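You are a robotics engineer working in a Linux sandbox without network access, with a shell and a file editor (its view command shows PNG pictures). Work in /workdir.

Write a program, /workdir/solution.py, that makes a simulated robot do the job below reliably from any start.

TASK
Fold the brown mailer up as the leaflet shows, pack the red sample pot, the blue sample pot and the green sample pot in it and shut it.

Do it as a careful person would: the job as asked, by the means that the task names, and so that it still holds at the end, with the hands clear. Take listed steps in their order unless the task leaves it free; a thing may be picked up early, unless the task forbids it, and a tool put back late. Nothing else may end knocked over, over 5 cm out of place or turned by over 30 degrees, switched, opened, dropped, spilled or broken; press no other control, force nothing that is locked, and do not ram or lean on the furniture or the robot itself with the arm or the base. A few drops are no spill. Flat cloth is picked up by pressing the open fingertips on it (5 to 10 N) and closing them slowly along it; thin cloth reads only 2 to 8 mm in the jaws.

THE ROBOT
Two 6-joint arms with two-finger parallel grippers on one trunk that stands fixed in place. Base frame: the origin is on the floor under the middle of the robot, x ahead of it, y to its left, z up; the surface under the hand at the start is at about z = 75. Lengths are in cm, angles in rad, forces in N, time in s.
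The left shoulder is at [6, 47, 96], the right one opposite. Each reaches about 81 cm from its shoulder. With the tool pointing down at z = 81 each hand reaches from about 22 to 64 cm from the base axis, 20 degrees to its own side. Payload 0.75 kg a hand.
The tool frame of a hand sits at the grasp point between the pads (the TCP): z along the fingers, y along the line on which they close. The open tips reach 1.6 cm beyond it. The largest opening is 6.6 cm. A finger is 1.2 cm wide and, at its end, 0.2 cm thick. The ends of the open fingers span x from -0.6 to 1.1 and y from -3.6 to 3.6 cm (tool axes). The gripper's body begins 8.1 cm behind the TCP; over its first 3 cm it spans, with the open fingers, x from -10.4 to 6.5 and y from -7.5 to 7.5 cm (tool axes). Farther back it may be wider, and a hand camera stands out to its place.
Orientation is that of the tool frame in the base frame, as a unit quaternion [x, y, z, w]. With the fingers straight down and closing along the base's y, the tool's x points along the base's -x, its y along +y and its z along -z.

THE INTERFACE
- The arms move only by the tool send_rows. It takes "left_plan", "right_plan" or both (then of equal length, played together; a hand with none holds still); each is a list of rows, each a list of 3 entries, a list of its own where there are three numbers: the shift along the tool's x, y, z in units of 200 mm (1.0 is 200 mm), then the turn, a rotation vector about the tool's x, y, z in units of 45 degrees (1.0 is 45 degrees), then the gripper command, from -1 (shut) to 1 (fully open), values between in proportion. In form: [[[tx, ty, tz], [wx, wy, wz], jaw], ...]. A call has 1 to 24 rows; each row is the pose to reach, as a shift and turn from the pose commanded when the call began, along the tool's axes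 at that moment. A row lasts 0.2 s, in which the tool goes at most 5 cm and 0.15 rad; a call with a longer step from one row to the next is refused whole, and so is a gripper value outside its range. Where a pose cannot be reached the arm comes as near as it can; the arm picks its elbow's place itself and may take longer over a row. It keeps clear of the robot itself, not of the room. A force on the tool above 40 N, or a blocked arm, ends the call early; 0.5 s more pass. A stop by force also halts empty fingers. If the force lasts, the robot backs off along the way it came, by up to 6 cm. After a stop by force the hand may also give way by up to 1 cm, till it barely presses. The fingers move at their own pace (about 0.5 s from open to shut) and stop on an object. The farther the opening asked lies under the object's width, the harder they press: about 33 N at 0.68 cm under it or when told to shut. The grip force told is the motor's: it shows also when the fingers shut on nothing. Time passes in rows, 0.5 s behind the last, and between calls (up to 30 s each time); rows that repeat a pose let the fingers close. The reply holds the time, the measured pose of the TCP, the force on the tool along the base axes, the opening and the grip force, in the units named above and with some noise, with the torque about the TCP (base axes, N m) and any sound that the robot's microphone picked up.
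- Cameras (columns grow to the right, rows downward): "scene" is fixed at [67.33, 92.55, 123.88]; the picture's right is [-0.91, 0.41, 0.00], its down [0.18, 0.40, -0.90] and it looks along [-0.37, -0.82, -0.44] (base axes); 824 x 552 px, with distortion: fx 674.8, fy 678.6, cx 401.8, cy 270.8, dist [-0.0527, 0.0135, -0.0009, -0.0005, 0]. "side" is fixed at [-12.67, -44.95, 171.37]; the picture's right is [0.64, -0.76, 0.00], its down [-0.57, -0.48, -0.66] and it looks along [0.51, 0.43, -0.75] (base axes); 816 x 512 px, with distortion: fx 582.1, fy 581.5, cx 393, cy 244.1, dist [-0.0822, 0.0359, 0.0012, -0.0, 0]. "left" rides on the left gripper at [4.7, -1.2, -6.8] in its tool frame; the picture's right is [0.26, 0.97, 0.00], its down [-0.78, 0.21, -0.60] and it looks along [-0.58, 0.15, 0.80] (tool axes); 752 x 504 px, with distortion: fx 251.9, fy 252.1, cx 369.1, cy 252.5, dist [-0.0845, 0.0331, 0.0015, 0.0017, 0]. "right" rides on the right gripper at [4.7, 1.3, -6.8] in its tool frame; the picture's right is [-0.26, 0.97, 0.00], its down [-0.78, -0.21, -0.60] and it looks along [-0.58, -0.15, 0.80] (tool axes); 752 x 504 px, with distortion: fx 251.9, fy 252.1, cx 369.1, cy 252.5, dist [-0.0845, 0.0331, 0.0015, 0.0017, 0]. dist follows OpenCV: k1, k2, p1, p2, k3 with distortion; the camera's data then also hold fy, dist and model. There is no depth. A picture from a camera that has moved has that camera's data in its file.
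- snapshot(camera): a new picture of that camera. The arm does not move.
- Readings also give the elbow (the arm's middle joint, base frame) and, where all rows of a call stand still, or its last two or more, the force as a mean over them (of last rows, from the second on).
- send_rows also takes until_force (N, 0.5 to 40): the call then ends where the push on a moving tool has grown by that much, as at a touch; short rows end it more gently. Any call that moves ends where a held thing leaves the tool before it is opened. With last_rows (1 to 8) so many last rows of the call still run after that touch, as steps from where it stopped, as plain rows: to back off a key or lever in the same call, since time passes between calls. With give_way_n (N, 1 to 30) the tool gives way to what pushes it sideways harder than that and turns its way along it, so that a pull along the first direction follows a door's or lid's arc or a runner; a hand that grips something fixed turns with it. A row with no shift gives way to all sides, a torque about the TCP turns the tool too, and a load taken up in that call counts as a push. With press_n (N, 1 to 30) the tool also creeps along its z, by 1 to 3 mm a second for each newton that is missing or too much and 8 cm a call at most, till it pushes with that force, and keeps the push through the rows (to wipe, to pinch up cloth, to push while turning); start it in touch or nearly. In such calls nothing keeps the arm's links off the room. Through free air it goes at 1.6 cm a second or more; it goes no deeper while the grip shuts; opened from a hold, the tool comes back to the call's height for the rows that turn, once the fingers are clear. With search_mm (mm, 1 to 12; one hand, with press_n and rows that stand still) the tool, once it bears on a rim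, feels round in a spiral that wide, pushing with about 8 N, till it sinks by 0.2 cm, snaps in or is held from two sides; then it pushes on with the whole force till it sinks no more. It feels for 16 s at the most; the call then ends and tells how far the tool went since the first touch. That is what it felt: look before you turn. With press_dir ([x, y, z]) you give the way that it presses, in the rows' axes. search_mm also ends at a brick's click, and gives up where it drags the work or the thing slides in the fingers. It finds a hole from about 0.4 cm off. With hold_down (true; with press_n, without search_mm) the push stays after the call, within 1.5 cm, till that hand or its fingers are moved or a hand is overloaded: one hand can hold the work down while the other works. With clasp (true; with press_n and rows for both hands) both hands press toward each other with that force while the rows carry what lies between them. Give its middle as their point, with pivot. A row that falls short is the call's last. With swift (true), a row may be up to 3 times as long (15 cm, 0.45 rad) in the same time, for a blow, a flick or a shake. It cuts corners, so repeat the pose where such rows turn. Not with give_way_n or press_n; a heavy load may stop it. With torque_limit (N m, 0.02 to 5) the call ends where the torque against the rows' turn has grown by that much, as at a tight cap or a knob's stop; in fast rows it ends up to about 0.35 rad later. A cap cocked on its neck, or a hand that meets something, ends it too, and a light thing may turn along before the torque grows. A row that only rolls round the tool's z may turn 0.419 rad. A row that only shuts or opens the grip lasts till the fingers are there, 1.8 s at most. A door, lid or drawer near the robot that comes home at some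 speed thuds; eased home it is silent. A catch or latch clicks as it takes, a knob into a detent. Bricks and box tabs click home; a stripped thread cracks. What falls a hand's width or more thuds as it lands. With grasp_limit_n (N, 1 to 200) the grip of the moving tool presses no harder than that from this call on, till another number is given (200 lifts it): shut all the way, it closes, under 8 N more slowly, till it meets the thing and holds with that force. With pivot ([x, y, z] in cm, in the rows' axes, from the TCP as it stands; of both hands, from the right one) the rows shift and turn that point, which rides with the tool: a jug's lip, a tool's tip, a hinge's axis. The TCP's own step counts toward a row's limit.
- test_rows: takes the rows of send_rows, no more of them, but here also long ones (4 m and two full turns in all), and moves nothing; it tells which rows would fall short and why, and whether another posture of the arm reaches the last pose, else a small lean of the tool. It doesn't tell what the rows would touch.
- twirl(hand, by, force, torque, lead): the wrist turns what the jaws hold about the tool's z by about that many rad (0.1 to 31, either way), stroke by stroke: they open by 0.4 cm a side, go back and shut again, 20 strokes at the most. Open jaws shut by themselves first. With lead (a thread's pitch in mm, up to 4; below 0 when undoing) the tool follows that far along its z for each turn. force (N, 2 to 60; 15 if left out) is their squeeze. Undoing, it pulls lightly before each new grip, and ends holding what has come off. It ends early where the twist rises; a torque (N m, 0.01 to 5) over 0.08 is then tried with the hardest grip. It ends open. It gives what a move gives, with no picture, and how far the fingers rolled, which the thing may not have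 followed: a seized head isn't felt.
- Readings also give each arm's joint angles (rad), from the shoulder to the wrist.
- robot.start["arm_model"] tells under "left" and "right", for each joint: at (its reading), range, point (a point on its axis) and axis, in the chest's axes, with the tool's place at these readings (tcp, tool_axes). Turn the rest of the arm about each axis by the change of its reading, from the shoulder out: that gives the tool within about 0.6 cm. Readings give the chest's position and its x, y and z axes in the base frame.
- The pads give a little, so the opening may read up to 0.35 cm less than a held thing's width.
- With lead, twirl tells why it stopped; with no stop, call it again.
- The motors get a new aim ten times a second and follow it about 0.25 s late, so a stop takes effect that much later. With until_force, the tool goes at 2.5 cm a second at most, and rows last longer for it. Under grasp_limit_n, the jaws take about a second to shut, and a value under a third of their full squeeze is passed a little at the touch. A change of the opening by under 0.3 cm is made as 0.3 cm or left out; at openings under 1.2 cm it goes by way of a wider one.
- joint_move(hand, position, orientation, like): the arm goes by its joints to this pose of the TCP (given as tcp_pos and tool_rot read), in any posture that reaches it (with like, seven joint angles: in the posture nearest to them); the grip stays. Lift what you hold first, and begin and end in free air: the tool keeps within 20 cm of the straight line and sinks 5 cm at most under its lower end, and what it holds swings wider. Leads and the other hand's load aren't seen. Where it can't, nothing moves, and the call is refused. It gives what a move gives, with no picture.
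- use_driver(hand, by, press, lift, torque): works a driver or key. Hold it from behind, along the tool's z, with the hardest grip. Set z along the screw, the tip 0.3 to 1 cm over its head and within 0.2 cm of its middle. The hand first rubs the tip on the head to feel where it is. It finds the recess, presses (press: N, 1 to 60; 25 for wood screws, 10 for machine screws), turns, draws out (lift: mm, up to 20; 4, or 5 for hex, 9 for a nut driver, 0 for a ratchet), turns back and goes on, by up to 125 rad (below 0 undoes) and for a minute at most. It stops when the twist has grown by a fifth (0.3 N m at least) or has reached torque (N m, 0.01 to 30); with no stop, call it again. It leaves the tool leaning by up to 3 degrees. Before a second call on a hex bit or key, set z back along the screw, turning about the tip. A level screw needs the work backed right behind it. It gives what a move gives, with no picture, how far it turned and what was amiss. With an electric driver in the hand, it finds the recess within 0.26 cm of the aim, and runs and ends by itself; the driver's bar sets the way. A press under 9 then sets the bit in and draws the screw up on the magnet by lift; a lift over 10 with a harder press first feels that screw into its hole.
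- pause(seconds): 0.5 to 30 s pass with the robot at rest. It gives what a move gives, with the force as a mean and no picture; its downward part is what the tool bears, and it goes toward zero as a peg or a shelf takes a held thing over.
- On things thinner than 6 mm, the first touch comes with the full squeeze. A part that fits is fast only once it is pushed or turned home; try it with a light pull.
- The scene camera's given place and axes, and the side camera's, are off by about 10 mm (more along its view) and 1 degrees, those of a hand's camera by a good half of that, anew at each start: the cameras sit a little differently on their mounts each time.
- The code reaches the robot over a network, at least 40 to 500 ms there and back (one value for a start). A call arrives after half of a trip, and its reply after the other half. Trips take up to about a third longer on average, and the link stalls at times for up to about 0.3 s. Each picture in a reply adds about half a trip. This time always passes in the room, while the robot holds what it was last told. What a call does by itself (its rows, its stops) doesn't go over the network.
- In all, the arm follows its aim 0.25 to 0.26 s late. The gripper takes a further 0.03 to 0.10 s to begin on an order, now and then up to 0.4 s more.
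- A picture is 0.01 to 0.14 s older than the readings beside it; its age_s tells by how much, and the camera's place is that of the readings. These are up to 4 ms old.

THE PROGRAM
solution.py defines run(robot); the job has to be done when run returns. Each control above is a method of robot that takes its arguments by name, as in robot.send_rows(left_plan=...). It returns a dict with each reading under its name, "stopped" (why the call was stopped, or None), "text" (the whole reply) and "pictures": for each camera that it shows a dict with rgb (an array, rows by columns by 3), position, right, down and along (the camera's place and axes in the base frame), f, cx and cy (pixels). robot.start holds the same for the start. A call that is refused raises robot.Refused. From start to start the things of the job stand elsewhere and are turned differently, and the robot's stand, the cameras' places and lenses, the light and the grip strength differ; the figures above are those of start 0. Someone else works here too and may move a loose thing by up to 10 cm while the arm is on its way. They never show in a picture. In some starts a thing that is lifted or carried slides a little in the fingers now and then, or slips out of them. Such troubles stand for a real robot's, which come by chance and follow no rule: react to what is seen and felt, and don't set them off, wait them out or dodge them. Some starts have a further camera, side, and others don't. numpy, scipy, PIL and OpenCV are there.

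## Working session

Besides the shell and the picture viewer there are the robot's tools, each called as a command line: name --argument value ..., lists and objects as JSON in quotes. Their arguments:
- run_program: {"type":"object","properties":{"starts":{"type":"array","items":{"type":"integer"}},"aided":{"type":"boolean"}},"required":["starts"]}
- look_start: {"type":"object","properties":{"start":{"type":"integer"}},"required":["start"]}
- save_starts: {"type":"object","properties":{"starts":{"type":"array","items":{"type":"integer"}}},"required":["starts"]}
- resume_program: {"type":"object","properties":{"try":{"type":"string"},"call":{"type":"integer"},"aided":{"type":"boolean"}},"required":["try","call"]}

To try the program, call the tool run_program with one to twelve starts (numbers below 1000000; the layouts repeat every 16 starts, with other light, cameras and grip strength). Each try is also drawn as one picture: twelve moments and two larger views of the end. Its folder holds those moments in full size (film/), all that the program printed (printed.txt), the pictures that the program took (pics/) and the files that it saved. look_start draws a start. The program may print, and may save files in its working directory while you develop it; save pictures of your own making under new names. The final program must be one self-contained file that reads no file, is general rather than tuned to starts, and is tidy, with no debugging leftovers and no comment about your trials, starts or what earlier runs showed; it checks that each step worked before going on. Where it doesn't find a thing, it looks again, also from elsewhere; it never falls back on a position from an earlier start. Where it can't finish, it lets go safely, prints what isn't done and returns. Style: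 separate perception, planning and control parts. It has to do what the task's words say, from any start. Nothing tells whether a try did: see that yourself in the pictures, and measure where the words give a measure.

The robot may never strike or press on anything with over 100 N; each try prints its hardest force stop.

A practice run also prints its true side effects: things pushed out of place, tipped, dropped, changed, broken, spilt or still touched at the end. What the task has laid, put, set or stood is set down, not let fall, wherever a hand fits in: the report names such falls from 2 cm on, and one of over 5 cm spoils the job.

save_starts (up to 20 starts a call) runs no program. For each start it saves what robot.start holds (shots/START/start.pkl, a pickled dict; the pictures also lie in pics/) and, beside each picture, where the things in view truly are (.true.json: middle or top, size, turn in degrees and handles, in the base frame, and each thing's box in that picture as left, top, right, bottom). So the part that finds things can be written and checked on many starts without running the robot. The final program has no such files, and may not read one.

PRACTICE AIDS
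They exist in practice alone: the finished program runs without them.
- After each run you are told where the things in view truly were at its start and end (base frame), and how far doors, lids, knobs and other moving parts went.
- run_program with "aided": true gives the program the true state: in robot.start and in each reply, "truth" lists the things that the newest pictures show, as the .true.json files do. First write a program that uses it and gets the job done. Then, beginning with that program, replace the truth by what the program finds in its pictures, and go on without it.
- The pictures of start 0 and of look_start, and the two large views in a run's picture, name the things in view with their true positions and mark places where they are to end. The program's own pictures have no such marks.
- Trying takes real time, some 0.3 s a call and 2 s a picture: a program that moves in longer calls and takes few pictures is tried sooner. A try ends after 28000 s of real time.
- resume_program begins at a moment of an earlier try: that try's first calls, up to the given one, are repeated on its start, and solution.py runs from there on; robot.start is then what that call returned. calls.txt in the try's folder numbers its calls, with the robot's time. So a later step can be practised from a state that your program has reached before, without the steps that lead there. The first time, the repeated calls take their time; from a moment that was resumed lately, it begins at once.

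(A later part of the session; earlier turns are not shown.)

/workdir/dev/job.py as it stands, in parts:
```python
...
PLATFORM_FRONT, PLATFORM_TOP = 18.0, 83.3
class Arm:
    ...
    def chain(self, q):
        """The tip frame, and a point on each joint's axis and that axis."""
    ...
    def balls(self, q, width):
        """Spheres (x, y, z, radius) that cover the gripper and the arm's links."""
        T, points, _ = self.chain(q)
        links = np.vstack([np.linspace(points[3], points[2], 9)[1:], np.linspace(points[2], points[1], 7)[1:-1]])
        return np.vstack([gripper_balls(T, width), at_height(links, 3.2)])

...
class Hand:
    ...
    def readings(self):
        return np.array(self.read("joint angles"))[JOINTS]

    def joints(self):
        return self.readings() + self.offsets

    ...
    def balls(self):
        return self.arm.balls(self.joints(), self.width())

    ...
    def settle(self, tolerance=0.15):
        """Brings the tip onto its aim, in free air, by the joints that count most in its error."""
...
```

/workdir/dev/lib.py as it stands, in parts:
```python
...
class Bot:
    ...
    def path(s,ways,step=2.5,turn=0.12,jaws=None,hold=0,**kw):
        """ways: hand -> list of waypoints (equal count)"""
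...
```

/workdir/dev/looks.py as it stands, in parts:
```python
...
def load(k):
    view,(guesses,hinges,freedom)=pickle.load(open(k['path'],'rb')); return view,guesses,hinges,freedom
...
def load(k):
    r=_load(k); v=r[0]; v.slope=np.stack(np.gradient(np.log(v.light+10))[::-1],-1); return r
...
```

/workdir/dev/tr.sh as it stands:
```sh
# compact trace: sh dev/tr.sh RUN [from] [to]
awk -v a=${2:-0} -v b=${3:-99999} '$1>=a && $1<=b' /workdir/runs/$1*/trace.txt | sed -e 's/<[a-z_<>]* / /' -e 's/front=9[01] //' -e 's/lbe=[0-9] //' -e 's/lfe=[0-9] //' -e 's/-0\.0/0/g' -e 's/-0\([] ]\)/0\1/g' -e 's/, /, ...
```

```bash
cd /workdir; cat src/b_model.py | sed -n 1,130p; for s in 83 88; do grep -E "out of reach" runs/076_start$s/log.txt | head -3 | cut -c1-260; done; grep -l "out of reach" runs/07[3-6]*/log.txt | xargs grep -h "out of reach" | sed -e 's/.*(row [0-9]*: //' | cut -c1-60 | sort | uniq -c
```

```text
# ======================================================================================
# Models: the mailer and the robot
# ======================================================================================
# The mailer's frame lies under the middle of its base: u toward the lid, v to the left.
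# A side is +1 (left) or -1 (right); an end is +1 (back, with the lid) or -1 (front).

CARD = 0.3
HALF_DEPTH, HALF_WIDTH, WALL = 5.9, 9.0, 6.3
STRIP_HINGE, STRIP_TOP, INNER_WALL = 9.3, 0.7, 6.1
EAR, LID, TUCK, WING, WING_HINGE = 5.3, 11.45, 5.55, 5.25, 8.25
PINCHED = 1.0
POT_RADIUS, POT_HEIGHT, BOARD = 1.9, 3.4, 0.5
TAPS_HEIGHT = TABLE + 20
LABEL = [(14, -6), (22, -6), (22, 6), (14, 6)]
SIDE_NAMES, END_NAMES = {1: "left", -1: "right"}, {1: "back", -1: "front"}

Panel = namedtuple("Panel", "parent hinge axis corners rim along fill")


def ear_name(end, side):
    return f"{SIDE_NAMES[side]} {END_NAMES[end]} ear"


def part_name(side, part):
    return f"{SIDE_NAMES[side]} {part}"


def make_panel(parent, hinge, outward, corners):
    corners = np.array(corners, float)
    rim, along = [], []
    for a, b in zip(corners, np.roll(corners, -1, 0)):
        count = max(1, round(np.linalg.norm(b - a) / 0.5))
        for i in range(count):
            rim += [[*(a + (b - a) * (i + 0.5) / count), z] for z in (-CARD / 2, CARD / 2)]
            along += [[*unit(b - a), 0]] * 2
    return Panel(parent, np.array([*hinge, 0.0]), np.array([outward[1], -outward[0], 0.0]), corners,
                 np.array(rim), np.array(along), at_height(polygon_grid(corners, 0.9), 0))


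def make_panels():
    """The blank as it lies flat; each panel hangs on its parent by a crease."""
    def rectangle(u0, u1, v0, v1):
        return [(u0, v0), (u1, v0), (u1, v1), (u0, v1)]
    ear = [(6.3, 9.0), (11.9, 9.0), (11.9, 11.5), (10.3, 14.3), (6.3, 14.3)]
    wing = [(12.6, 8.25), (22.9, 8.25), (21.2, 13.5), (17.6, 13.55), (16.0, 12.65), (14.6, 11.6), (13.4, 10.1)]
    tuck = [(23.65, -7.7), (27.6, -7.7), (28.7, -7.2), (29.2, -6.2),
            (29.2, 6.2), (28.7, 7.2), (27.6, 7.7), (23.65, 7.7)]
    panels = {"base": make_panel(None, (0, 0), (1, 0), rectangle(-5.9, 5.9, -9.3, 9.3)),
              "front": make_panel("base", (-5.9, 0), (-1, 0), rectangle(-12.2, -5.9, -9, 9)),
              "back": make_panel("base", (5.9, 0), (1, 0), rectangle(5.9, 12.2, -9, 9)),
              "lid": make_panel("back", (12.2, 0), (1, 0), rectangle(12.2, 23.65, -8.25, 8.25)),
              "tuck": make_panel("lid", (23.65, 0), (1, 0), tuck)}
    for side in SIDE_NAMES:
        outer, top, inner = (part_name(side, part) for part in ("outer", "top", "inner"))
        parts = [(ear_name(end, side), END_NAMES[end], 9.0, np.multiply(ear, (end, 1))) for end in END_NAMES]
        parts += [(part_name(side, "wing"), "lid", 8.25, wing),
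                  (outer, "base", 9.3, rectangle(-6.05, 6.05, 9.3, 15.6)),
                  (top, outer, 15.6, rectangle(-5.45, 5.45, 15.6, 16.3)),
                  (inner, top, 16.3, rectangle(-5.45, 5.45, 16.3, 22.4))]
        for name, parent, hinge, corners in parts:
            panels[name] = make_panel(parent, (0, hinge * side), (0, side), np.multiply(corners, (1, side)))
    return panels


PANELS = make_panels()


def carried_by(hinge, name):
    """Whether a panel moves with a crease."""
    return name is not None and (name == hinge or carried_by(hinge, PANELS[name].parent))


def crease_range(name):
    if name in END_NAMES.values() or name.endswith("outer"):
        return -3, 100
    return (-3, 110) if name.endswith(("top", "inner")) else (-30, 130)


class Mailer:
    """Where the mailer stands and how far each crease is folded."""

    def __init__(self, place, angles=None):
        self.place = place
        self.angles = {name: 0.0 for name in PANELS} | (angles or {})
        self.frames = {"base": place @ pose(np.eye(3), UP * CARD / 2)}
        for name, panel in PANELS.items():
            if panel.parent:
                self.frames[name] = self.frames[panel.parent] @ turn_about(panel.hinge, panel.axis, self.angles[name])

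    def placed(self, place):
        return Mailer(place, self.angles)

    def folded(self, angles):
        return Mailer(self.place, self.angles | angles)

    def carrying(self, name, angles):
        """The place at which a mailer with other angles has this panel where it is now."""
        return self.frames[name] @ inverse(self.folded(angles).frames[name]) @ self.place

    def points(self, names=PANELS, rims=True):
        """Points all over the named panels."""
        return np.vstack([apply(self.frames[name], np.vstack([PANELS[name].fill, PANELS[name].rim[::2]]) if rims
                                else PANELS[name].fill) for name in names])

    def point(self, *local):
        return apply(self.place, local)

    def direction(self, *local):
        return self.place[:3, :3] @ local

    def strip(self, side):
        """How far the outer and the inner wall on this side have turned from flat."""
        outer, top, inner = (self.angles[part_name(side, part)] for part in ("outer", "top", "inner"))
        return outer, outer + top + inner

    def stands(self, side):
        """Whether this side wall is upright, as it stays only with its inner wall rolled in."""
        return self.strip(side)[0] > 78


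def crease_moment(angle, length):
    """The moment (N cm) that a crease of this length takes to fold it so far."""
    return 2.2 * length * np.radians(min(angle, 0.4 * angle + 7.2))


def strip_shape(side, outer, inner):
    """The creases of a side strip whose outer and inner walls have turned by these angles from flat."""
    top = np.interp(inner - outer, [0, 32, 60, 120, 180], [0, 30, 50, 72, 90])
    return {part_name(side, "outer"): outer, part_name(side, "top"): top, part_name(side, "inner"): inner - outer - top}

  [603] send_rows None ["left hand out of reach, approached as far as the arm can: row 7 (row 7: the arm would meet the robot's body; short by 0.4 cm and 0.0 rad)"]
  [624] send_rows None ["left hand out of reach, approached as far as the arm can: row 7 (row 7: the arm would meet the robot's body; short by 0.7 cm and 0.0 rad)"]
  [647] send_rows None ["left hand out of reach, approached as far as the arm can: row 7 (row 7: the arm would meet the robot's body; short by 0.6 cm and 0.0 rad)"]
  [656] send_rows None ["left hand out of reach, approached as far as the arm can: row 3 (row 3: the arm would meet the robot's body; short by 0.3 cm and 0.0 rad)"]
  [675] send_rows None ["left hand out of reach, approached as far as the arm can: row 7 (row 7: the arm would meet the robot's body; short by 0.4 cm and 0.0 rad)"]
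  [694] send_rows None ["left hand out of reach, approached as far as the arm can: row 7 (row 7: the arm would meet the robot's body; short by 0.4 cm and 0.0 rad)"]
      1 the arm would meet the robot's body; short by 0.3 cm and 0.0
      3 the arm would meet the robot's body; short by 0.4 cm and 0.0
      1 the arm would meet the robot's body; short by 0.6 cm and 0.0
      1 the arm would meet the robot's body; short by 0.7 cm and 0.0
```

```bash
cd /workdir; cat > tmp/b1.py <<'E'
import sys; sys.path.insert(0,'/workdir/dev')
from dv import *
import glob
np.set_printoptions(precision=2,suppress=True,linewidth=200)
for f in sorted(glob.glob('/workdir/runs/076_start8[38]/t*.pkl')):
    j,n,tr=pickle.load(open(f,'rb')); h=j.left
    q=h.joints(); b=h.balls(); T,pts,ax=h.arm.chain(q)
    x,y,z,r=b.T; g=np.hypot(np.maximum(x-PLATFORM_FRONT,0),np.maximum(z-PLATFORM_TOP,0))-r
    i=g.argmin()
    print(f[-22:],'read',h.readings(),'off',np.degrees(h.offsets),'tip',T[:3,3],'z',T[:3,2],'x',T[:3,0],'ball',i,b[i],g[i])
    b2=h.arm.balls(h.readings(),5.6); x,y,z,r=b2.T; g=np.hypot(np.maximum(x-PLATFORM_FRONT,0),np.maximum(z-PLATFORM_TOP,0))-r; i=g.argmin(); print('   as read',i,b2[i],g[i]); print(pts.T)
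E
python3 tmp/b1.py
```

```text
s/076_start83/t603.pkl read [ 1.36  1.    0.91 -0.43  0.93 -2.26] off [-2.02 -0.09  0.18  4.38  0.49  1.83] tip [ 27.82 -13.11  77.99] z [ 0.35 -0.23 -0.91] x [ 0.76 -0.49  0.41] ball 52 [16.98 -4.83 87.62  2.5 ] 1.815316230403056
   as read 14 [ 19.84 -14.02  84.21   1.26] 0.7911001369634043
[[  6.     6.    13.03  20.04  20.04  20.04]
 [ 47.    47.    19.47  -7.97  -7.97  -7.97]
 [ 96.    96.   107.33  97.44  97.44  97.44]]
s/076_start83/t624.pkl read [ 1.36  1.    0.9  -0.43  0.94 -2.27] off [-2.02 -0.09  0.18  4.38  0.49  1.83] tip [ 27.81 -13.04  77.94] z [ 0.34 -0.22 -0.91] x [ 0.76 -0.5   0.41] ball 54 [15.89 -6.49 87.64  2.5 ] 1.8362931396163304
   as read 14 [ 19.84 -13.99  84.17   1.26] 0.7782800392054279
[[  6.     6.    13.04  20.05  20.05  20.05]
 [ 47.    47.    19.44  -8.03  -8.03  -8.03]
 [ 96.    96.   107.24  97.44  97.44  97.44]]
s/076_start83/t647.pkl read [ 1.36  1.    0.9  -0.43  0.94 -2.26] off [-2.02 -0.09  0.18  4.38  0.49  1.83] tip [ 27.63 -13.15  78.04] z [ 0.35 -0.22 -0.91] x [ 0.77 -0.49  0.41] ball 52 [16.76 -4.94 87.72  2.5 ] 1.9156776398334188
   as read 14 [ 19.65 -14.11  84.27   1.26] 0.6590027388308402
[[  6.     6.    12.93  19.84  19.84  19.84]
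 [ 47.    47.    19.41  -8.12  -8.12  -8.12]
 [ 96.    96.   107.24  97.52  97.52  97.52]]
s/076_start88/t656.pkl read [ 1.26  0.63  1.65 -0.49  0.61 -1.86] off [-0.46  0.44 -0.04 -3.24  2.23  1.15] tip [28.73  0.77 77.4 ] z [ 0.38 -0.15 -0.91] x [ 0.86 -0.32  0.41] ball 52 [16.42  6.49 87.14  2.5 ] 1.3386939610059159
   as read 52 [15.72  5.94 87.51  2.5 ] 1.7089481371765771
[[  6.     6.    13.08  20.17  20.17  20.17]
 [ 47.    47.    25.55   4.07   4.07   4.07]
 [ 96.    96.   116.63  96.93  96.93  96.93]]
s/076_start88/t675.pkl read [ 1.26  0.63  1.64 -0.48  0.63 -1.86] off [-0.46  0.44 -0.04 -3.24  2.23  1.15] tip [28.87  0.68 77.39] z [ 0.38 -0.14 -0.91] x [ 0.86 -0.31  0.41] ball 52 [16.49  6.21 87.14  2.5 ] 1.3445759035552953
   as read 52 [15.78  5.65 87.52  2.5 ] 1.7197606776122711
[[  6.     6.    13.12  20.26  20.26  20.26]
 [ 47.    47.    25.42   3.8    3.8    3.8 ]
 [ 96.    96.   116.47  96.93  96.93  96.93]]
s/076_start88/t694.pkl read [ 1.26  0.63  1.64 -0.49  0.62 -1.86] off [-0.46  0.44 -0.04 -3.24  2.23  1.15] tip [28.74  0.59 77.48] z [ 0.38 -0.15 -0.91] x [ 0.86 -0.32  0.41] ball 52 [16.41  6.3  87.2   2.5 ] 1.4003280326281669
   as read 52 [15.71  5.75 87.57  2.5 ] 1.7721123540818269
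[[  6.     6.    13.05  20.14  20.14  20.14]
 [ 47.    47.    25.48   3.87   3.87   3.87]
 [ 96.    96.   116.56  97.    97.    97.  ]]
```

```bash
cd /workdir; cat src/b_model.py | sed -n 130,243p; cat > tmp/b1.py <<'E'
import sys; sys.path.insert(0,'/workdir/dev')
from dv import *
import glob
np.set_printoptions(precision=2,suppress=True,linewidth=200)
def gaps(b):
    x,y,z,r=b.T; return np.hypot(np.maximum(x-PLATFORM_FRONT,0),np.maximum(z-PLATFORM_TOP,0))-r
for f in sorted(glob.glob('/workdir/runs/076_start8[38]/t*.pkl')):
    j,n,tr=pickle.load(open(f,'rb')); h=j.left
    b2=h.arm.balls(h.readings(),5.6); g=gaps(b2); print(f[-22:],[(i,round(g[i],1)) for i in np.argsort(g)[:7]])
arms={n:h.arm for n,h in j.hands.items()}
out=[]
for f in glob.glob('/workdir/runs/07[3-6]*/settle.txt'):
    for l in open(f):
        n,name,q,e,d,m,r=eval(l); b=arms[name].balls(np.array(m),3); g=gaps(b); i=g.argmin()
        if g[i]<2.6: out.append((round(g[i],1),i,f[14:25],n,name,b[i].round(1)))
seen=set()
for o in sorted(out,key=lambda o:o[0]):
    k=(o[2],abs(o[3])//12)
    if k not in seen: seen.add(k); print(*o)
E
python3 tmp/b1.py | head -50
```

```text
def tray_shape():
    """The creases once the four walls stand and are locked."""
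    shape = {"front": 90, "back": 90, "lid": 0}
    for side in SIDE_NAMES:
        shape |= strip_shape(side, 90, 270) | {ear_name(end, side): 90 for end in END_NAMES}
    return shape


def lying_flat(angles):
    """The creases of the strips that only the table has bent."""
    return {name: 0 for side in SIDE_NAMES if angles[part_name(side, "outer")] < 15 for name in strip_shape(side, 0, 0)}


# Poses of a hand are those of its tip frame: the tool's axes, midway between the fingertips.
TIP = pose(np.eye(3), [0.44, 0.0, 1.6])
OPEN = 6.6
JOINTS = [0, 1, 3, 4, 5, 6]
BENT_ELBOW, BENT_WRIST = 0.75, 0.3
PLATFORM_FRONT, PLATFORM_TOP = 18.0, 83.3


class Arm:
    """Kinematics of one arm, from its joint angles to its tip frame."""
    UPPER, FORE, HAND = np.array([5.955, 0, 30.0]), 30.0, 19.97
    TIGHTEST_ELBOW = 2.72

    def __init__(self, start, name):
        model = start["arm_model"][name]
        self.shoulder = np.array(model["point"][1]) + np.round(start["chest position"], 1)
        self.sense = model["axis"][0][2]
        self.limits = np.array(model["range"])[JOINTS]
        self.limits[2, 1] = min(self.limits[2, 1], self.TIGHTEST_ELBOW)

    def chain(self, q):
        """The tip frame, and a point on each joint's axis and that axis."""
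        R0 = rot_z(self.sense * q[0])
        R1 = R0 @ rot_y(q[1])
        R2 = R1 @ rot_y(q[2])
        R3 = R2 @ rot_z(self.sense * q[3])
        R4 = R3 @ rot_y(q[4])
        R5 = R4 @ rot_z(self.sense * q[5])
        elbow = self.shoulder + R1 @ self.UPPER
        wrist = elbow + R2[:, 2] * self.FORE
        axes = [self.sense * UP, R0[:, 1], R1[:, 1], self.sense * R2[:, 2], R3[:, 1], self.sense * R4[:, 2]]
        return (pose(R5, wrist + R5[:, 2] * self.HAND) @ TIP,
                np.array([self.shoulder, self.shoulder, elbow, wrist, wrist, wrist]), np.array(axes))

    def forward(self, q):
        return self.chain(q)[0]

    def room(self, q):
        """How far the joints are from their nearest limit."""
        return np.minimum(q - self.limits[:, 0], self.limits[:, 1] - q).min()

    def postures(self, T):
        """The elbow-up joint angles that give this tip frame."""
        reach = apply(T, -TIP[:3, 3] - UP * self.HAND) - self.shoulder
        upper, crook = np.linalg.norm(self.UPPER), np.arctan2(self.UPPER[0], self.UPPER[2])
        cosine = (reach @ reach - upper ** 2 - self.FORE ** 2) / (2 * upper * self.FORE)
        if abs(cosine) >= 1:
            return []
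        yaw, bend = np.arctan2(reach[1], reach[0]), np.arccos(cosine)
        lift = (np.arctan2(np.hypot(*reach[:2]), reach[2]) - crook
                - np.arctan2(self.FORE * np.sin(bend), upper + self.FORE * cosine))
        W = (rot_z(yaw) @ rot_y(lift + bend + crook)).T @ T[:3, :3]
        return [np.array([self.sense * yaw, lift, bend + crook, self.sense * np.arctan2(k * W[1, 2], k * W[0, 2]),
                          k * np.arccos(np.clip(W[2, 2], -1, 1)), self.sense * np.arctan2(k * W[2, 1], -k * W[2, 0])])
                for k in (1, -1)]

    def balls(self, q, width):
        """Spheres (x, y, z, radius) that cover the gripper and the arm's links."""
        T, points, _ = self.chain(q)
        links = np.vstack([np.linspace(points[3], points[2], 9)[1:], np.linspace(points[2], points[1], 7)[1:-1]])
        return np.vstack([gripper_balls(T, width), at_height(links, 3.2)])

    def extent(self, q):
        """How far ahead, and how far from the robot's axis, the gripper reaches."""
        x, y, _ = apply(self.forward(q), GRIPPER[:, :3]).T
        return np.array([(x + GRIPPER[:, 3]).max(), (np.hypot(x, y) + GRIPPER[:, 3]).max()])


def make_gripper():
    """Spheres in the tip frame: x, y, z, radius, and the finger they ride on (0 for the body)."""
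    balls = []
    for finger in (1, -1):
        for back in (0.4, 1.2, 2.2, 3.4, 4.8, 6.3, 7.8):
            half = 0.1 + min(back, 6.8) * 0.17
            spread = 0.6 + min(back, 6.8) * 0.35 - half
            for x in [0] if back < 1 else [-spread, spread] if back < 3 else [-spread, 0, spread]:
                balls.append([x - 0.06 * back, finger * half, -back, max(half, 0.35), finger])
    balls += [[x, y, -11.2, 1.7, 0] for x in (-2.0, 1.2) for y in np.linspace(-6, 6, 7)]
    balls += [[4.2, y, z, 2.1, 0] for y in (-1.2, 1.2) for z in (-9.8, -11.6)]
    balls += [[-8.4, y, z, 2.5, 0] for y in (-1, 1) for z in (-14.4, -16.1)] + [[-4.9, 0, -14.6, 2, 0]]
    return np.array(balls + [[-0.44, 0, z, 3.6, 0] for z in (-14.6, -18.1, -21.6)])


GRIPPER = make_gripper()
FINGER_BALLS = np.count_nonzero(GRIPPER[:, 4])


def gripper_balls(T, width):
    return np.c_[apply(T, GRIPPER[:, :3] + np.outer(GRIPPER[:, 4], [0, width / 2, 0])), GRIPPER[:, 3]]


def out_of_sight(eye, points, balls):
    """Which points the robot's platform or the spheres hide from the eye."""
    rays, to_balls = points - eye, balls[:, :3] - eye
    lengths = np.linalg.norm(rays, axis=1, keepdims=True)
    along = rays / lengths @ to_balls.T
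    behind_balls = ((to_balls ** 2).sum(1) - along ** 2 < balls[:, 3] ** 2) & (along > 0) & (along < lengths)
    at_top = eye[0] + rays[:, 0] * np.clip((PLATFORM_TOP - eye[2]) / (rays[:, 2] + 1e-9), 0, 1)
    return behind_balls.any(1) | (np.minimum(at_top, points[:, 0]) < PLATFORM_FRONT + 1) & (points[:, 2] < PLATFORM_TOP)
s/076_start83/t603.pkl [(np.int64(14), np.float64(0.8)), (np.int64(11), np.float64(1.4)), (np.int64(54), np.float64(1.6)), (np.int64(52), np.float64(1.7)), (np.int64(40), np.float64(2.2)), (np.int64(15), np.float64(2.2)), (np.int64(39), np.float64(2.4))]
s/076_start83/t624.pkl [(np.int64(14), np.float64(0.8)), (np.int64(11), np.float64(1.4)), (np.int64(54), np.float64(1.6)), (np.int64(52), np.float64(1.7)), (np.int64(40), np.float64(2.1)), (np.int64(15), np.float64(2.2)), (np.int64(39), np.float64(2.3))]
s/076_start83/t647.pkl [(np.int64(14), np.float64(0.7)), (np.int64(11), np.float64(1.2)), (np.int64(54), np.float64(1.7)), (np.int64(52), np.float64(1.8)), (np.int64(15), np.float64(2.1)), (np.int64(40), np.float64(2.3)), (np.int64(12), np.float64(2.4))]
s/076_start88/t656.pkl [(np.int64(52), np.float64(1.7)), (np.int64(54), np.float64(1.8)), (np.int64(14), np.float64(2.5)), (np.int64(40), np.float64(2.9)), (np.int64(11), np.float64(3.1)), (np.int64(39), np.float64(3.2)), (np.int64(53), np.float64(3.3))]
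s/076_start88/t675.pkl [(np.int64(52), np.float64(1.7)), (np.int64(54), np.float64(1.8)), (np.int64(14), np.float64(2.6)), (np.int64(40), np.float64(3.0)), (np.int64(39), np.float64(3.2)), (np.int64(53), np.float64(3.3)), (np.int64(11), np.float64(3.3))]
s/076_start88/t694.pkl [(np.int64(52), np.float64(1.8)), (np.int64(54), np.float64(1.9)), (np.int64(14), np.float64(2.5)), (np.int64(40), np.float64(3.0)), (np.int64(11), np.float64(3.1)), (np.int64(39), np.float64(3.2)), (np.int64(53), np.float64(3.3))]
0.1 34 075_start72 -754 right [19.8  3.6 82.3  1.7]
0.4 40 076_start82 -344 left [19.3 24.3 84.9  1.7]
0.4 40 075_start74 -341 left [19.  23.1 85.2  1.7]
0.5 34 075_start72 -601 right [20.2  6.8 81.2  1.7]
0.7 34 075_start72 599 right [20.4  7.4 83.2  1.7]
0.9 50 076_start93 -677 right [ 18.1 -20.9  86.3   2.1]
0.9 40 076_start80 -392 left [19.7 24.9 85.3  1.7]
1.0 40 076_start86 -364 left [20.3 22.7 84.8  1.7]
1.2 40 076_start83 -335 left [20.  22.6 85.4  1.7]
1.3 40 075_start71 -396 left [20.8 22.5 84.4  1.7]
1.3 40 076_start90 -345 left [20.  22.1 85.6  1.7]
1.6 52 076_start88 655 left [15.9  5.9 87.4  2.5]
1.6 52 076_start93 -610 left [20.2 -2.7 86.7  2.5]
1.6 34 075_start72 613 right [21.3  9.3 81.9  1.7]
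1.7 55 076_start83 -208 left [21.8 35.8 84.9  2.5]
1.7 52 076_start93 -656 left [20.2 -5.3 86.8  2.5]
1.7 40 076_start95 -353 left [20.8 23.4 85.2  1.7]
1.8 54 076_start82 635 left [20.2  9.2 86.9  2.5]
1.8 55 075_start64 -205 left [21.7 48.1 85.5  2.5]
1.8 54 076_start90 594 left [19.6 -0.9 87.2  2.5]
1.9 55 075_start66 -166 left [22.1 48.5 84.9  2.5]
1.9 40 076_start81 -374 left [21.3 24.  84.8  1.7]
2.0 41 075_start66 -335 left [21.2 25.2 85.3  1.7]
2.0 55 073_start50 167 left [22.3 48.7 84.6  2.5]
2.0 48 076_start80 639 right [19.1 -3.1 87.3  2.1]
2.0 54 076_start80 -678 left [20.8  1.3 86.9  2.5]
2.1 52 076_start92 -638 left [20.8 -5.8 87.   2.5]
2.1 41 075_start69 509 left [20.1 33.3 86.4  1.7]
2.1 41 076_start83 461 left [20.9 35.6 85.8  1.7]
2.1 52 075_start71 832 left [21.6 -5.8 86.2  2.5]
2.1 53 076_start93 194 left [22.4 37.  84.5  2.5]
2.1 40 076_start93 -330 left [20.  21.6 86.5  1.7]
2.1 54 075_start74 -704 left [20.6  0.7 87.1  2.5]
2.1 41 075_start72 -797 right [21.8  8.1 83.4  1.7]
2.1 54 076_start89 617 left [19.7 -0.9 87.6  2.5]
2.1 55 076_start80 231 left [22.1 47.9 85.3  2.5]
2.2 10 075_start72 327 right [20.7  5.1 85.   0.9]
2.2 34 075_start72 769 right [21.9 11.7 83.1  1.7]
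2.2 52 076_start89 -657 left [21.  -7.  87.   2.5]
2.3 40 075_start71 -395 left [21.  22.4 86.   1.7]
2.3 34 075_start72 766 right [21.4 12.2 85.3  1.7]
2.4 55 076_start88 -223 left [22.5 49.4 85.2  2.5]
2.4 52 075_start71 -808 left [21.9 -5.6 86.3  2.5]
2.5 55 073_start50 168 left [22.9 48.8 84.6  2.5]
```

```bash
cd /workdir; cat dev/tr2.py; for s in "81 842 866" "93 742 764"; do set -- $s; echo; python3 dev/tr2.py 076_start$1 $2 $3 back,lid,tuck,lw,rw; done
```

```text
"""tr2.py RUN from to keys : compact trace"""
import sys,re
run,a,b=sys.argv[1],int(sys.argv[2]),int(sys.argv[3]); keys=sys.argv[4].split(',') if len(sys.argv)>4 else None; every=int(sys.argv[5]) if len(sys.argv)>5 else 1
for l in open(f'/workdir/runs/{run}/trace.txt'):
    n=int(l.split()[0])
    if a<=n<=b and (n-a)%every==0:
        head,tail=l.rstrip().split('|'); w=head.split(); name=w[1].split('<')[0][:7] if len(w[1])>1 else '-'
        head=head[head.index('[')-2:]; head=head.replace('-0.0','0').replace('0.0','0').replace('-0 ','0 ').replace(' p[0 0 0]','')
        A=dict(re.findall(r'(\w+)=(-?\d+)',tail)); pos=tail.split(' t')[0].replace(', ',' ').replace('.0 ',' ')+' t'+(re.search(r' t(\d+)',tail) or [0,'?'])[1]
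        print(n,name,head.strip(),'|'+pos,*(A.get(k,'0') for k in keys or A))

842 roll_tu l [2.8 5.8 18.6] e[0 0 0] w0.20 F24 f[3 -2 0] | [36.9 17.5] 5.0 t0 90 3 72 -9 0
843 let_go l [2.8 5.8 18.6] e[0 0 0] w0.20 F24 f[2 -1 0] | [36.9 17.5] 5.0 t0 90 3 72 -9 0
844 let_go l [2.8 5.8 18.4] e[0 0 0.1] w3.50 F0 f[4 -1 -4] | [36.9 17.5] 5.0 t0 90 3 72 -9 0
845 draw_ba l [2.3 9.8 18.6] e[0.1 0 0.1] w3.50 F0 f[4 0 -5] | [36.9 17.5] 5.0 t0 90 3 72 -9 0
846 travel l [2.3 9.8 18.7] e[0.1 0 0] w1.40 F0 f[3 0 -5] | [36.9 17.5] 5.0 t0 90 3 72 -9 0
849 reach l [8.8 11.0 12.6] e[0.2 0 0.1] w1.40 F0 f[-2 1 2] | [36.9 17.4] 5.0 t0 90 3 72 -8 0
850 settle l [8.8 11.0 12.6] e[0.2 0 0.1] w1.40 F0 f[-3 1 2] | [36.9 17.4] 5.0 t0 90 3 72 -8 0
851 settle l [9.0 10.9 12.7] e[0 0 0] w1.40 F0 f[-2 0 2] | [36.9 17.4] 5.0 t0 90 3 72 -8 0
852 insist l [8.3 11.4 12.8] e[-0.1 0 0] w1.39 F0 f[6 0 -4] | [36.9 17.4] 5.0 t0 90 3 72 -5 0
853 insist l [7.5 11.7 12.7] e[-0.2 0 0] w1.38 F0 f[6 0 -4] | [36.8 17.4] 6.0 t0 90 3 72 0 0
854 insist l [6.3 11.7 12.7] e[0.1 0 0.1] p[-1 0 0] w1.37 F0 f[6 2 -4] | [36.7 17.3] 7.0 t0 90 3 72 9 0
855 insist l [5.5 11.5 12.6] e[0.2 0.1 0.1] p[-1 0 0] w2.02 F0 f[7 4 -3] | [36.5 17.1] 8.0 t0 90 3 72 17 0
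856 insist l [5.1 11.1 12.7] e[0.2 0.1 0] p[-1 -1 1] w2.80 F0 f[7 4 -5] | [36.3 17.0] 9.0 t0 90 3 72 20 0
857 insist l [4.9 10.4 12.8] e[0.1 0.1 0] p[-1 -1 0] w3.51 F0 f[8 5 -5] | [36 16.6] 12.0 t0 90 3 72 19 0
858 insist l [4.6 9.4 12.9] e[0 0.4 -0.2] p[-1 -2 0] w4.03 F0 f[7 5 -4] | [35.6 16.2] 16.0 t0 90 2 72 16 2
859 insist l [4.7 8.7 12.9] e[-0.3 0.1 -0.2] p[0 -2 0] w4.28 F0 f[8 6 -3] | [35.4 16.0] 17.0 t0 90 2 72 15 4
860 insist l [4.6 8.0 12.9] e[-0.3 -0.1 -0.1] p[0 -2 -0] w4.54 F0 f[6 10 -2] | [35.2 15.8] 18.0 t0 90 2 72 15 5
861 insist l [4.2 7.4 12.8] e[0 -0.3 0] p[-1 -2 -0] w4.28 F0 f[3 17 -1] | [35.2 15.0] 21.0 t2 90 4 72 15 9
862 insist l [4.7 6.5 12.8] e[0.1 -0.3 0] p[0 -3 -0] w3.49 F1 f[-10 21 6] | [35.8 14.0] 22.0 t7 90 9 72 16 10
863 insist l [6.6 5.5 12.6] e[-0.3 -0.8 0.2] p[0 -3 -1] w2.48 F2 f[-10 26 7] | [37 13.3] 18.0 t15 90 17 72 17 8
864 insist l [7.7 3.4 12.7] e[0.3 0.2 0.1] p[0 -1 -1] w0.94 F0 f[-8 7 4] | [36.7 15.6] 11.0 t8 90 12 72 9 2
865 insist l [6.4 4.7 12.7] e[-0.2 0.2 0.1] p[0 -1 -1] w0.88 F0 f[8 -1 -4] | [36.5 16.3] 12.0 t2 90 7 72 10 2
866 grip l [6.3 4.8 12.7] e[-0.1 0.1 0.1] p[0 -1 -1] w00 F19 f[5 0 -4] | [36.5 16.3] 12.0 t1 90 5 72 7 2

742 draw_ba l [2.7 9.5 18.6] e[-0.1 0.1 0.1] w3.49 F0 f[6 -2 -4] | [36.7 13.6] -2.0 t0 90 0 73 -7 0
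743 travel l [2.7 9.6 18.6] e[-0.1 0 0.1] w1.37 F0 f[5 -1 -5] | [36.6 13.6] -2.0 t0 90 0 73 -7 0
746 reach l [9.2 10.8 12.6] e[0 0.1 0.1] w1.37 F0 f[1 2 3] | [36.6 13.6] -2.0 t0 90 0 73 -7 0
747 settle l [9.1 10.8 12.6] e[0.1 0.1 0.1] w1.37 F0 f[1 0 2] | [36.5 13.6] -1.0 t0 90 0 73 -7 0
748 settle l [9.3 10.9 12.6] e[-0.1 0 0.1] w1.37 F0 f[-4 0 3] | [36.5 13.6] -1.0 t0 90 0 73 -7 0
749 insist l [8.5 11.4 12.6] e[-0.1 0 0.1] w1.37 F0 f[6 -1 -5] | [36.5 13.6] -1.0 t0 90 0 73 -7 0
750 insist l [7.6 11.7 12.6] e[-0.1 -0.1 0.1] w1.37 F0 f[6 -2 -4] | [36.5 13.5] -1.0 t0 90 0 73 -7 0
751 insist l [6.4 11.7 12.7] e[0.2 0 0.1] p[-1 0 1] w1.37 F0 f[7 0 -6] | [36.4 13.5] -1.0 t0 90 0 73 2 0
752 insist l [5.5 11.6 12.6] e[0.4 0 0.1] p[-1 0 1] w2.02 F0 f[7 1 -6] | [36.3 13.4] 0.0 t0 90 0 73 12 0
753 insist l [5.3 11.1 12.8] e[0.2 0.1 -0.1] p[-1 -1 1] w2.84 F0 f[8 3 -4] | [36.2 13.3] 1.0 t0 90 0 73 17 0
754 insist l [5.1 10.5 12.9] e[0 0.1 -0.1] p[-1 -1 0] w3.49 F0 f[8 4 -4] | [36 13.2] 2.0 t0 90 2 73 21 0
755 insist l [4.9 9.8 13.0] e[-0.2 0 -0.3] p[0 -2 0] w4.03 F0 f[9 6 -4] | [35.8 13.0] 4.0 t0 90 2 73 26 0
756 insist l [4.8 9.0 13.0] e[-0.3 -0.1 -0.2] p[0 -3 -0] w4.28 F0 f[8 8 -4] | [35.4 12.8] 6.0 t0 90 0 73 32 0
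757 insist l [4.5 8.0 13.0] e[-0.3 0 -0.3] p[0 -3 -1] w4.54 F0 f[9 6 -3] | [34.9 12.3] 10.0 t0 90 0 73 15 4
758 insist l [4.5 7.5 12.8] e[-0.3 -0.4 -0.1] p[0 -4 -1] w4.21 F0 f[4 16 -1] | [34.8 12.2] 11.0 t1 90 0 73 16 5
759 insist l [4.5 6.8 12.8] e[0 -0.5 0] p[0 -4 -1] w3.42 F1 f[-4 25 6] | [35 11.6] 11.0 t5 90 5 73 17 6
760 insist l [5.1 4.5 12.8] e[0.4 0.9 0] p[0 -5 -1] w2.41 F0 f[-2 6 3] | [35 11.1] 12.0 t6 90 7 73 14 8
761 insist l [5.7 5.3 12.5] e[0 0 0.3] p[0 0 -1] w0.83 F0 f[-6 1 2] | [35.3 11.6] 9.0 t4 90 4 73 13 4
762 insist l [5.6 5.6 12.4] e[0 -0.1 0.3] p[0 0 -1] w0.83 F0 f[5 -1 -4] | [35.4 11.9] 8.0 t3 90 4 73 13 3
763 grip l [5.6 5.5 12.5] e[0 -0.1 0.2] p[0 0 -1] w00 F24 f[3 -1 -3] | [35.5 12.0] 8.0 t3 90 3 73 13 3
```

```bash
cd /workdir; for s in 80 81 82 86 89 90 92 93 94 95; do echo "== $s"; grep -E "^[0-9]+ (grip<fold_flaps|fold_flaps|grip<roll_tuck|grip<fold_wing)" runs/076_start$s/trace.txt | sed -e 's/front=.*tuck/tuck/' -e 's/ l[bf]e=[0-9]*//g' -e 's/ r[bf]e=[0-9]*//g' -e 's/ [lr][oti]=[0-9]*//g' -e 's/front=[0-9]* back=[0-9]*//' | cut -c1-150 | head -9; done
```

```text
== 80
758 grip<fold_flaps r [5.6 -6.7 12.6] e[0.0 -0.1 -0.1] p[0 0 0] w0.17 F32 f[-0 -1 -0] | [35.6, 22.0] -5.0 t0 
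759 fold_flaps<attempt r [5.3 -6.8 12.3] e[0.4 0.0 0.1] p[0 -0 -8] w0.17 F33 f[2 7 12] | [35.4, 21.8] -4.0 t0  lid=4
764 grip<roll_tuck l [5.4 5.8 20.6] e[0.1 0.0 0.1] p[0 0 0] w0.19 F33 f[2 1 -0] | [35.7, 21.8] -5.0 t0 tuck=-2
790 grip<fold_wing l [5.1 6.6 12.6] e[-0.3 -0.7 0.1] p[-0 2 0] w0.38 F33 f[-4 2 4] | [35.6, 21.6] -4.0 t0 tuck=73 lw=172
813 grip<fold_wing r [5.0 -6.3 12.5] e[-0.6 0.2 0.2] p[-0 -4 1] w0.61 F33 f[5 11 0] | [35.5, 21.4] -3.0 t0 tuck=73 lw=172 rw=172
815 fold_flaps<attempt r [4.8 -6.4 12.5] e[-0.3 0.2 0.2] p[0 -0 -8] w0.55 F33 f[3 3 14] | [35.4, 21.3] -3.0 t0 tuck=73 lw=172 rw=172
== 81
831 grip<fold_flaps r [5.6 -6.7 12.4] e[0.0 -0.1 0.1] p[0 0 0] w0.20 F24 f[1 2 0] | [36.6, 17.5] 6.0 t0 
832 fold_flaps<attempt r [5.2 -6.8 12.2] e[0.5 0.0 0.2] p[0 -0 -8] w0.20 F24 f[-2 -0 15] | [36.6, 17.5] 6.0 t0  lid=3
838 grip<roll_tuck l [5.6 5.8 20.7] e[0.0 -0.0 0.1] p[0 0 0] w0.20 F24 f[-4 2 4] | [36.8, 17.5] 5.0 t0 tuck=-2
866 grip<fold_wing l [6.3 4.8 12.7] e[-0.1 0.1 0.1] p[0 -1 -1] w0.00 F19 f[5 0 -4] | [36.5, 16.3] 12.0 t1 tuck=72 lw=7 rw=2
915 grip<fold_flaps r [5.1 -6.8 12.1] e[0.1 0.0 0.3] p[0 0 0] w0.20 F25 f[5 5 -0] | [37.0, 17.4] 7.0 t0 tuck=72 lw=7
916 fold_flaps<attempt r [4.7 -6.8 11.9] e[0.5 0.1 0.5] p[0 0 -8] w0.21 F24 f[4 6 14] | [37.0, 17.4] 7.0 t0 tuck=72 lw=7
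937 grip<fold_wing l [8.5 2.3 12.5] e[0.3 0.2 0.1] p[0 -4 -1] w0.00 F19 f[-6 14 4] | [38.1, 15.1] 6.0 t15 tuck=72 lw=14
964 grip<fold_flaps r [4.6 -6.7 12.2] e[0.1 -0.0 0.2] p[0 0 0] w0.20 F24 f[-5 -6 3] | [37.1, 15.7] 8.0 t0 tuck=72 lw=10
965 fold_flaps<attempt r [4.1 -6.7 12.0] e[0.6 -0.1 0.3] p[0 -0 -8] w0.23 F24 f[4 5 16] | [37.1, 15.7] 8.0 t0 tuck=72 lw=10
== 82
721 grip<fold_flaps r [5.2 -6.8 12.4] e[0.1 0.0 -0.0] p[0 0 0] w0.17 F31 f[1 2 -0] | [34.9, 15.7] -2.0 t0 
722 fold_flaps<attempt r [4.8 -6.8 12.4] e[0.6 0.0 0.0] p[0 0 -8] w0.17 F31 f[1 4 15] | [34.7, 15.6] -1.0 t0  lid=4
730 grip<roll_tuck l [4.8 5.7 20.6] e[0.3 0.1 0.2] p[0 0 0] w0.17 F31 f[-8 1 2] | [35.0, 15.6] -3.0 t0  lid=2
756 grip<fold_wing l [4.7 6.5 12.5] e[-0.3 -0.6 0.2] p[0 2 -0] w0.38 F31 f[-6 2 1] | [34.8, 15.4] -1.0 t0 tuck=73 lw=172
782 grip<fold_wing r [5.1 -6.5 12.4] e[-0.7 0.5 0.3] p[0 -2 0] w0.59 F31 f[-5 -7 2] | [35.0, 15.0] 2.0 t0 tuck=73 lw=172 rw=172
784 fold_flaps<attempt r [4.8 -6.6 12.4] e[-0.4 0.6 0.3] p[0 0 -8] w0.56 F31 f[4 -2 14] | [35.0, 15.0] 1.0 t0 tuck=73 lw=172 rw=172
== 86
718 grip<fold_flaps r [5.7 -6.7 12.5] e[0.1 -0.0 -0.0] p[0 0 0] w0.18 F33 f[5 5 0] | [36.0, 18.7] 1.0 t0 
719 fold_flaps<attempt r [5.5 -6.8 12.5] e[0.3 0.0 -0.1] p[0 -0 -8] w0.20 F33 f[2 3 18] | [36.0, 18.7] 1.0 t0  lid=3
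725 grip<roll_tuck l [5.6 5.8 20.7] e[0.1 0.0 0.1] p[0 0 0] w0.18 F33 f[-1 1 4] | [36.2, 18.7] 0.0 t0 tuck=-2
754 grip<fold_wing l [5.2 6.5 12.4] e[-0.3 -0.5 0.3] p[0 2 -1] w0.40 F22 f[-5 1 1] | [35.9, 18.3] 2.0 t0 tuck=73 lw=172
780 grip<fold_wing r [5.4 -6.6 12.6] e[-0.7 0.6 0.2] p[1 -1 -1] w0.56 F32 f[-6 -6 3] | [35.9, 18.0] 5.0 t0 tuck=73 lw=172 rw=172
782 fold_flaps<attempt r [5.3 -6.7 12.5] e[-0.5 0.6 0.2] p[0 -0 -8] w0.52 F33 f[5 1 16] | [35.9, 18.0] 5.0 t0 tuck=73 lw=172 rw=172
== 89
738 grip<fold_flaps r [5.5 -6.8 12.2] e[0.1 0.0 0.2] p[0 0 0] w0.17 F33 f[3 4 0] | [37.3, 15.0] 0.0 t0 
739 fold_flaps<attempt r [5.2 -6.9 12.2] e[0.4 0.2 0.3] p[0 0 -8] w0.20 F33 f[0 2 15] | [37.3, 14.9] 0.0 t0  lid=3
745 grip<roll_tuck l [5.4 5.7 20.6] e[0.0 0.1 0.2] p[0 0 0] w0.20 F33 f[-7 4 3] | [37.5, 15.0] -1.0 t0  lid=2
771 grip<fold_wing l [5.0 6.6 12.5] e[-0.4 -0.6 0.2] p[0 1 -0] w0.39 F33 f[-4 3 -0] | [37.2, 14.7] 2.0 t0 tuck=73 lw=172
797 grip<fold_wing r [5.0 -6.4 12.6] e[-0.4 0.4 0.1] p[2 1 -3] w0.56 F33 f[-8 -8 2] | [37.2, 14.5] 4.0 t0 tuck=73 lw=172 rw=172
799 fold_flaps<attempt r [4.6 -6.5 12.5] e[0.0 0.5 0.2] p[0 0 -8] w0.50 F33 f[5 2 13] | [37.0, 14.5] 3.0 t0 tuck=73 lw=172 rw=172
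== 90
687 grip<fold_flaps r [5.6 -6.8 12.3] e[0.1 0.1 0.1] p[0 0 0] w0.18 F33 f[3 2 -1] | [36.5, 14.0] -4.0 t0 
688 fold_flaps<attempt r [5.2 -6.9 12.3] e[0.5 0.1 0.1] p[0 -0 -8] w0.18 F33 f[2 4 13] | [36.5, 14.0] -4.0 t0  lid=3
696 grip<roll_tuck l [5.4 5.7 20.7] e[0.2 0.1 0.1] p[0 0 0] w0.18 F33 f[4 -2 -1] | [36.6, 14.0] -5.0 t0 tuck=-2
723 grip<fold_wing l [5.1 6.6 12.5] e[-0.4 -0.7 0.2] p[-0 2 0] w0.40 F33 f[-4 0 2] | [36.4, 13.7] -3.0 t0 tuck=72 lw=172
747 grip<fold_wing r [5.2 -6.2 12.5] e[-0.5 0.3 0.2] p[-0 -3 1] w0.58 F33 f[-4 -5 2] | [36.4, 13.4] 0.0 t0 tuck=72 lw=172 rw=172
749 fold_flaps<attempt r [5.1 -6.3 12.5] e[-0.4 0.4 0.3] p[0 -0 -8] w0.50 F33 f[4 -0 16] | [36.4, 13.4] 0.0 t0 tuck=72 lw=172 rw=172
== 92
712 grip<fold_flaps r [5.4 -6.8 12.3] e[0.2 0.0 0.1] p[0 0 0] w0.18 F32 f[2 4 0] | [35.5, 16.1] -1.0 t0 
713 fold_flaps<attempt r [4.9 -6.8 12.3] e[0.7 0.1 0.1] p[0 -0 -8] w0.18 F33 f[-1 3 17] | [35.3, 16.0] 0.0 t0  lid=2
721 grip<roll_tuck l [5.4 5.7 20.7] e[0.1 0.1 0.1] p[0 0 0] w0.18 F33 f[-6 1 3] | [35.6, 16.1] -2.0 t0 
747 grip<fold_wing l [4.9 6.6 12.5] e[-0.2 -0.7 0.2] p[-0 2 -0] w0.40 F22 f[-3 4 2] | [35.4, 15.8] 0.0 t0 tuck=73 lw=172
774 grip<fold_wing r [5.3 -6.5 12.5] e[-0.7 0.5 0.2] p[2 1 -3] w0.62 F33 f[-8 -5 2] | [35.6, 15.3] 3.0 t0 tuck=73 lw=172 rw=172
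776 fold_flaps<attempt r [4.9 -6.6 12.5] e[-0.3 0.6 0.2] p[0 -0 -8] w0.60 F33 f[5 -0 13] | [35.5, 15.3] 2.0 t0 tuck=73 lw=172 rw=172
== 93
728 grip<fold_flaps r [5.8 -6.7 12.5] e[0.1 -0.0 -0.0] p[0 0 0] w0.18 F33 f[-1 -0 0] | [36.7, 14.0] -2.0 t0 
729 fold_flaps<attempt r [5.4 -6.8 12.5] e[0.5 0.1 -0.0] p[0 0 -8] w0.18 F33 f[4 9 14] | [36.4, 13.8] 0.0 t0 
735 grip<roll_tuck l [5.9 5.6 20.7] e[0.1 0.2 0.1] p[0 0 0] w0.18 F33 f[-5 1 4] | [36.7, 13.8] -3.0 t0 
763 grip<fold_wing l [5.6 5.5 12.5] e[0.0 -0.1 0.2] p[0 -0 -1] w0.00 F24 f[3 -1 -3] | [35.5, 12.0] 8.0 t3 tuck=73 lw=13 rw=3
792 grip<fold_flaps r [6.0 -6.7 12.3] e[0.1 -0.0 0.1] p[0 0 0] w0.18 F33 f[3 2 0] | [35.9, 12.9] 6.0 t0 tuck=73 lw=13
793 fold_flaps<attempt r [5.6 -6.9 12.3] e[0.5 0.1 0.2] p[0 -0 -8] w0.18 F33 f[0 4 15] | [35.7, 12.6] 7.0 t0 tuck=73 lw=13
815 grip<fold_wing l [6.6 4.5 12.6] e[0.1 0.3 0.1] p[0 -2 -1] w0.00 F24 f[4 -1 -4] | [35.0, 10.9] 13.0 t9 tuck=73 lw=15 rw=2
847 grip<fold_flaps r [5.4 -6.8 12.7] e[-0.2 0.1 -0.3] p[0 0 0] w0.18 F33 f[1 0 0] | [35.7, 11.7] 12.0 t0 tuck=73 lw=15
848 fold_flaps<attempt r [4.9 -6.9 12.5] e[0.3 0.1 -0.1] p[-0 0 -8] w0.22 F34 f[-0 4 18] | [35.7, 11.6] 13.0 t0 tuck=73 lw=15
== 94
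1012 grip<fold_flaps r [6.9 -6.8 12.4] e[0.0 0.0 0.0] p[0 0 0] w0.20 F24 f[-6 -5 1] | [36.8, 16.3] 6.0 t0 
1013 fold_flaps<attempt r [6.5 -6.8 12.3] e[0.4 0.1 0.1] p[0 0 -8] w0.20 F24 f[-3 -0 19] | [36.8, 16.3] 6.0 t0  lid=3
1021 grip<roll_tuck l [6.8 5.7 20.7] e[-0.0 0.1 0.0] p[0 0 0] w0.20 F24 f[-0 0 1] | [37.0, 16.4] 5.0 t0  lid=2
1048 grip<fold_wing l [9.5 1.9 12.5] e[0.8 0.8 0.2] p[0 -4 -2] w0.00 F19 f[-4 2 4] | [35.5, 14.3] 8.0 t34 tuck=73 lw=15
1096 grip<fold_flaps r [4.0 -6.8 12.2] e[-0.1 0.1 0.0] p[0 0 0] w0.20 F24 f[5 5 0] | [36.6, 17.4] 3.0 t0 tuck=73 lw=12
1097 fold_flaps<attempt r [3.3 -6.8 12.0] e[0.6 0.0 0.2] p[0 0 -8] w0.23 F24 f[4 6 12] | [36.6, 17.4] 3.0 t0 tuck=73 lw=12
1118 grip<fold_wing l [4.0 5.9 12.1] e[-0.3 -0.3 0.1] p[1 1 -0] w0.55 F24 f[-1 2 -0] | [37.1, 17.2] 2.0 t1 tuck=73 lw=172
1141 grip<fold_wing r [2.5 -5.8 11.5] e[0.2 0.1 0.7] p[-1 -1 -1] w0.00 F20 f[-4 -4 2] | [36.2, 17.7] -8.0 t0 tuck=73 lw=172 rw=6
1193 grip<fold_flaps r [3.8 -6.7 12.1] e[0.1 -0.0 -0.0] p[0 0 0] w0.20 F24 f[-1 -0 -0] | [36.5, 19.5] 4.0 t0 tuck=69 lw=103 rw=6
== 95
797 grip<fold_flaps r [5.7 -6.7 12.5] e[-0.0 -0.1 -0.0] p[0 0 0] w0.18 F29 f[1 2 0] | [38.2, 17.1] 4.0 t0 
798 fold_flaps<attempt r [5.3 -6.7 12.3] e[0.3 -0.0 0.2] p[0 0 -8] w0.18 F29 f[6 9 14] | [38.2, 17.0] 4.0 t0  lid=4
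806 grip<roll_tuck l [5.3 5.7 20.8] e[0.2 0.1 0.0] p[0 0 0] w0.18 F29 f[-3 -0 -1] | [38.4, 17.0] 3.0 t0 tuck=-2
833 grip<fold_wing l [5.2 6.3 12.6] e[-0.3 -0.4 0.1] p[-1 2 0] w0.43 F18 f[-3 1 0] | [38.2, 16.6] 5.0 t0 tuck=73 lw=172
858 grip<fold_wing r [4.5 -6.0 12.4] e[-0.2 0.1 0.4] p[-1 -1 0] w0.00 F22 f[-4 -4 1] | [36.5, 17.2] -4.0 t0 tuck=67 lw=172 rw=8
914 grip<fold_flaps r [5.9 -6.8 12.4] e[-0.2 0.0 0.1] p[0 0 0] w0.18 F29 f[-3 -2 -1] | [38.1, 17.3] 5.0 t0 tuck=67 lw=103 rw=8
915 fold_flaps<attempt r [5.5 -6.8 12.2] e[0.3 0.1 0.2] p[0 0 -8] w0.18 F29 f[5 8 15] | [38.1, 17.2] 5.0 t0 tuck=67 lw=103 rw=5
936 grip<fold_wing l [5.2 6.5 12.5] e[-0.4 -0.5 0.2] p[-0 2 1] w0.43 F21 f[2 1 0] | [38.0, 17.0] 6.0 t0 tuck=67 lw=172 rw=5
958 grip<fold_wing r [5.8 -6.9 12.3] e[-1.0 0.9 0.5] p[-0 -2 1] w0.61 F29 f[-8 -11 2] | [38.2, 16.6] 11.0 t0 tuck=67 lw=172 rw=172
```

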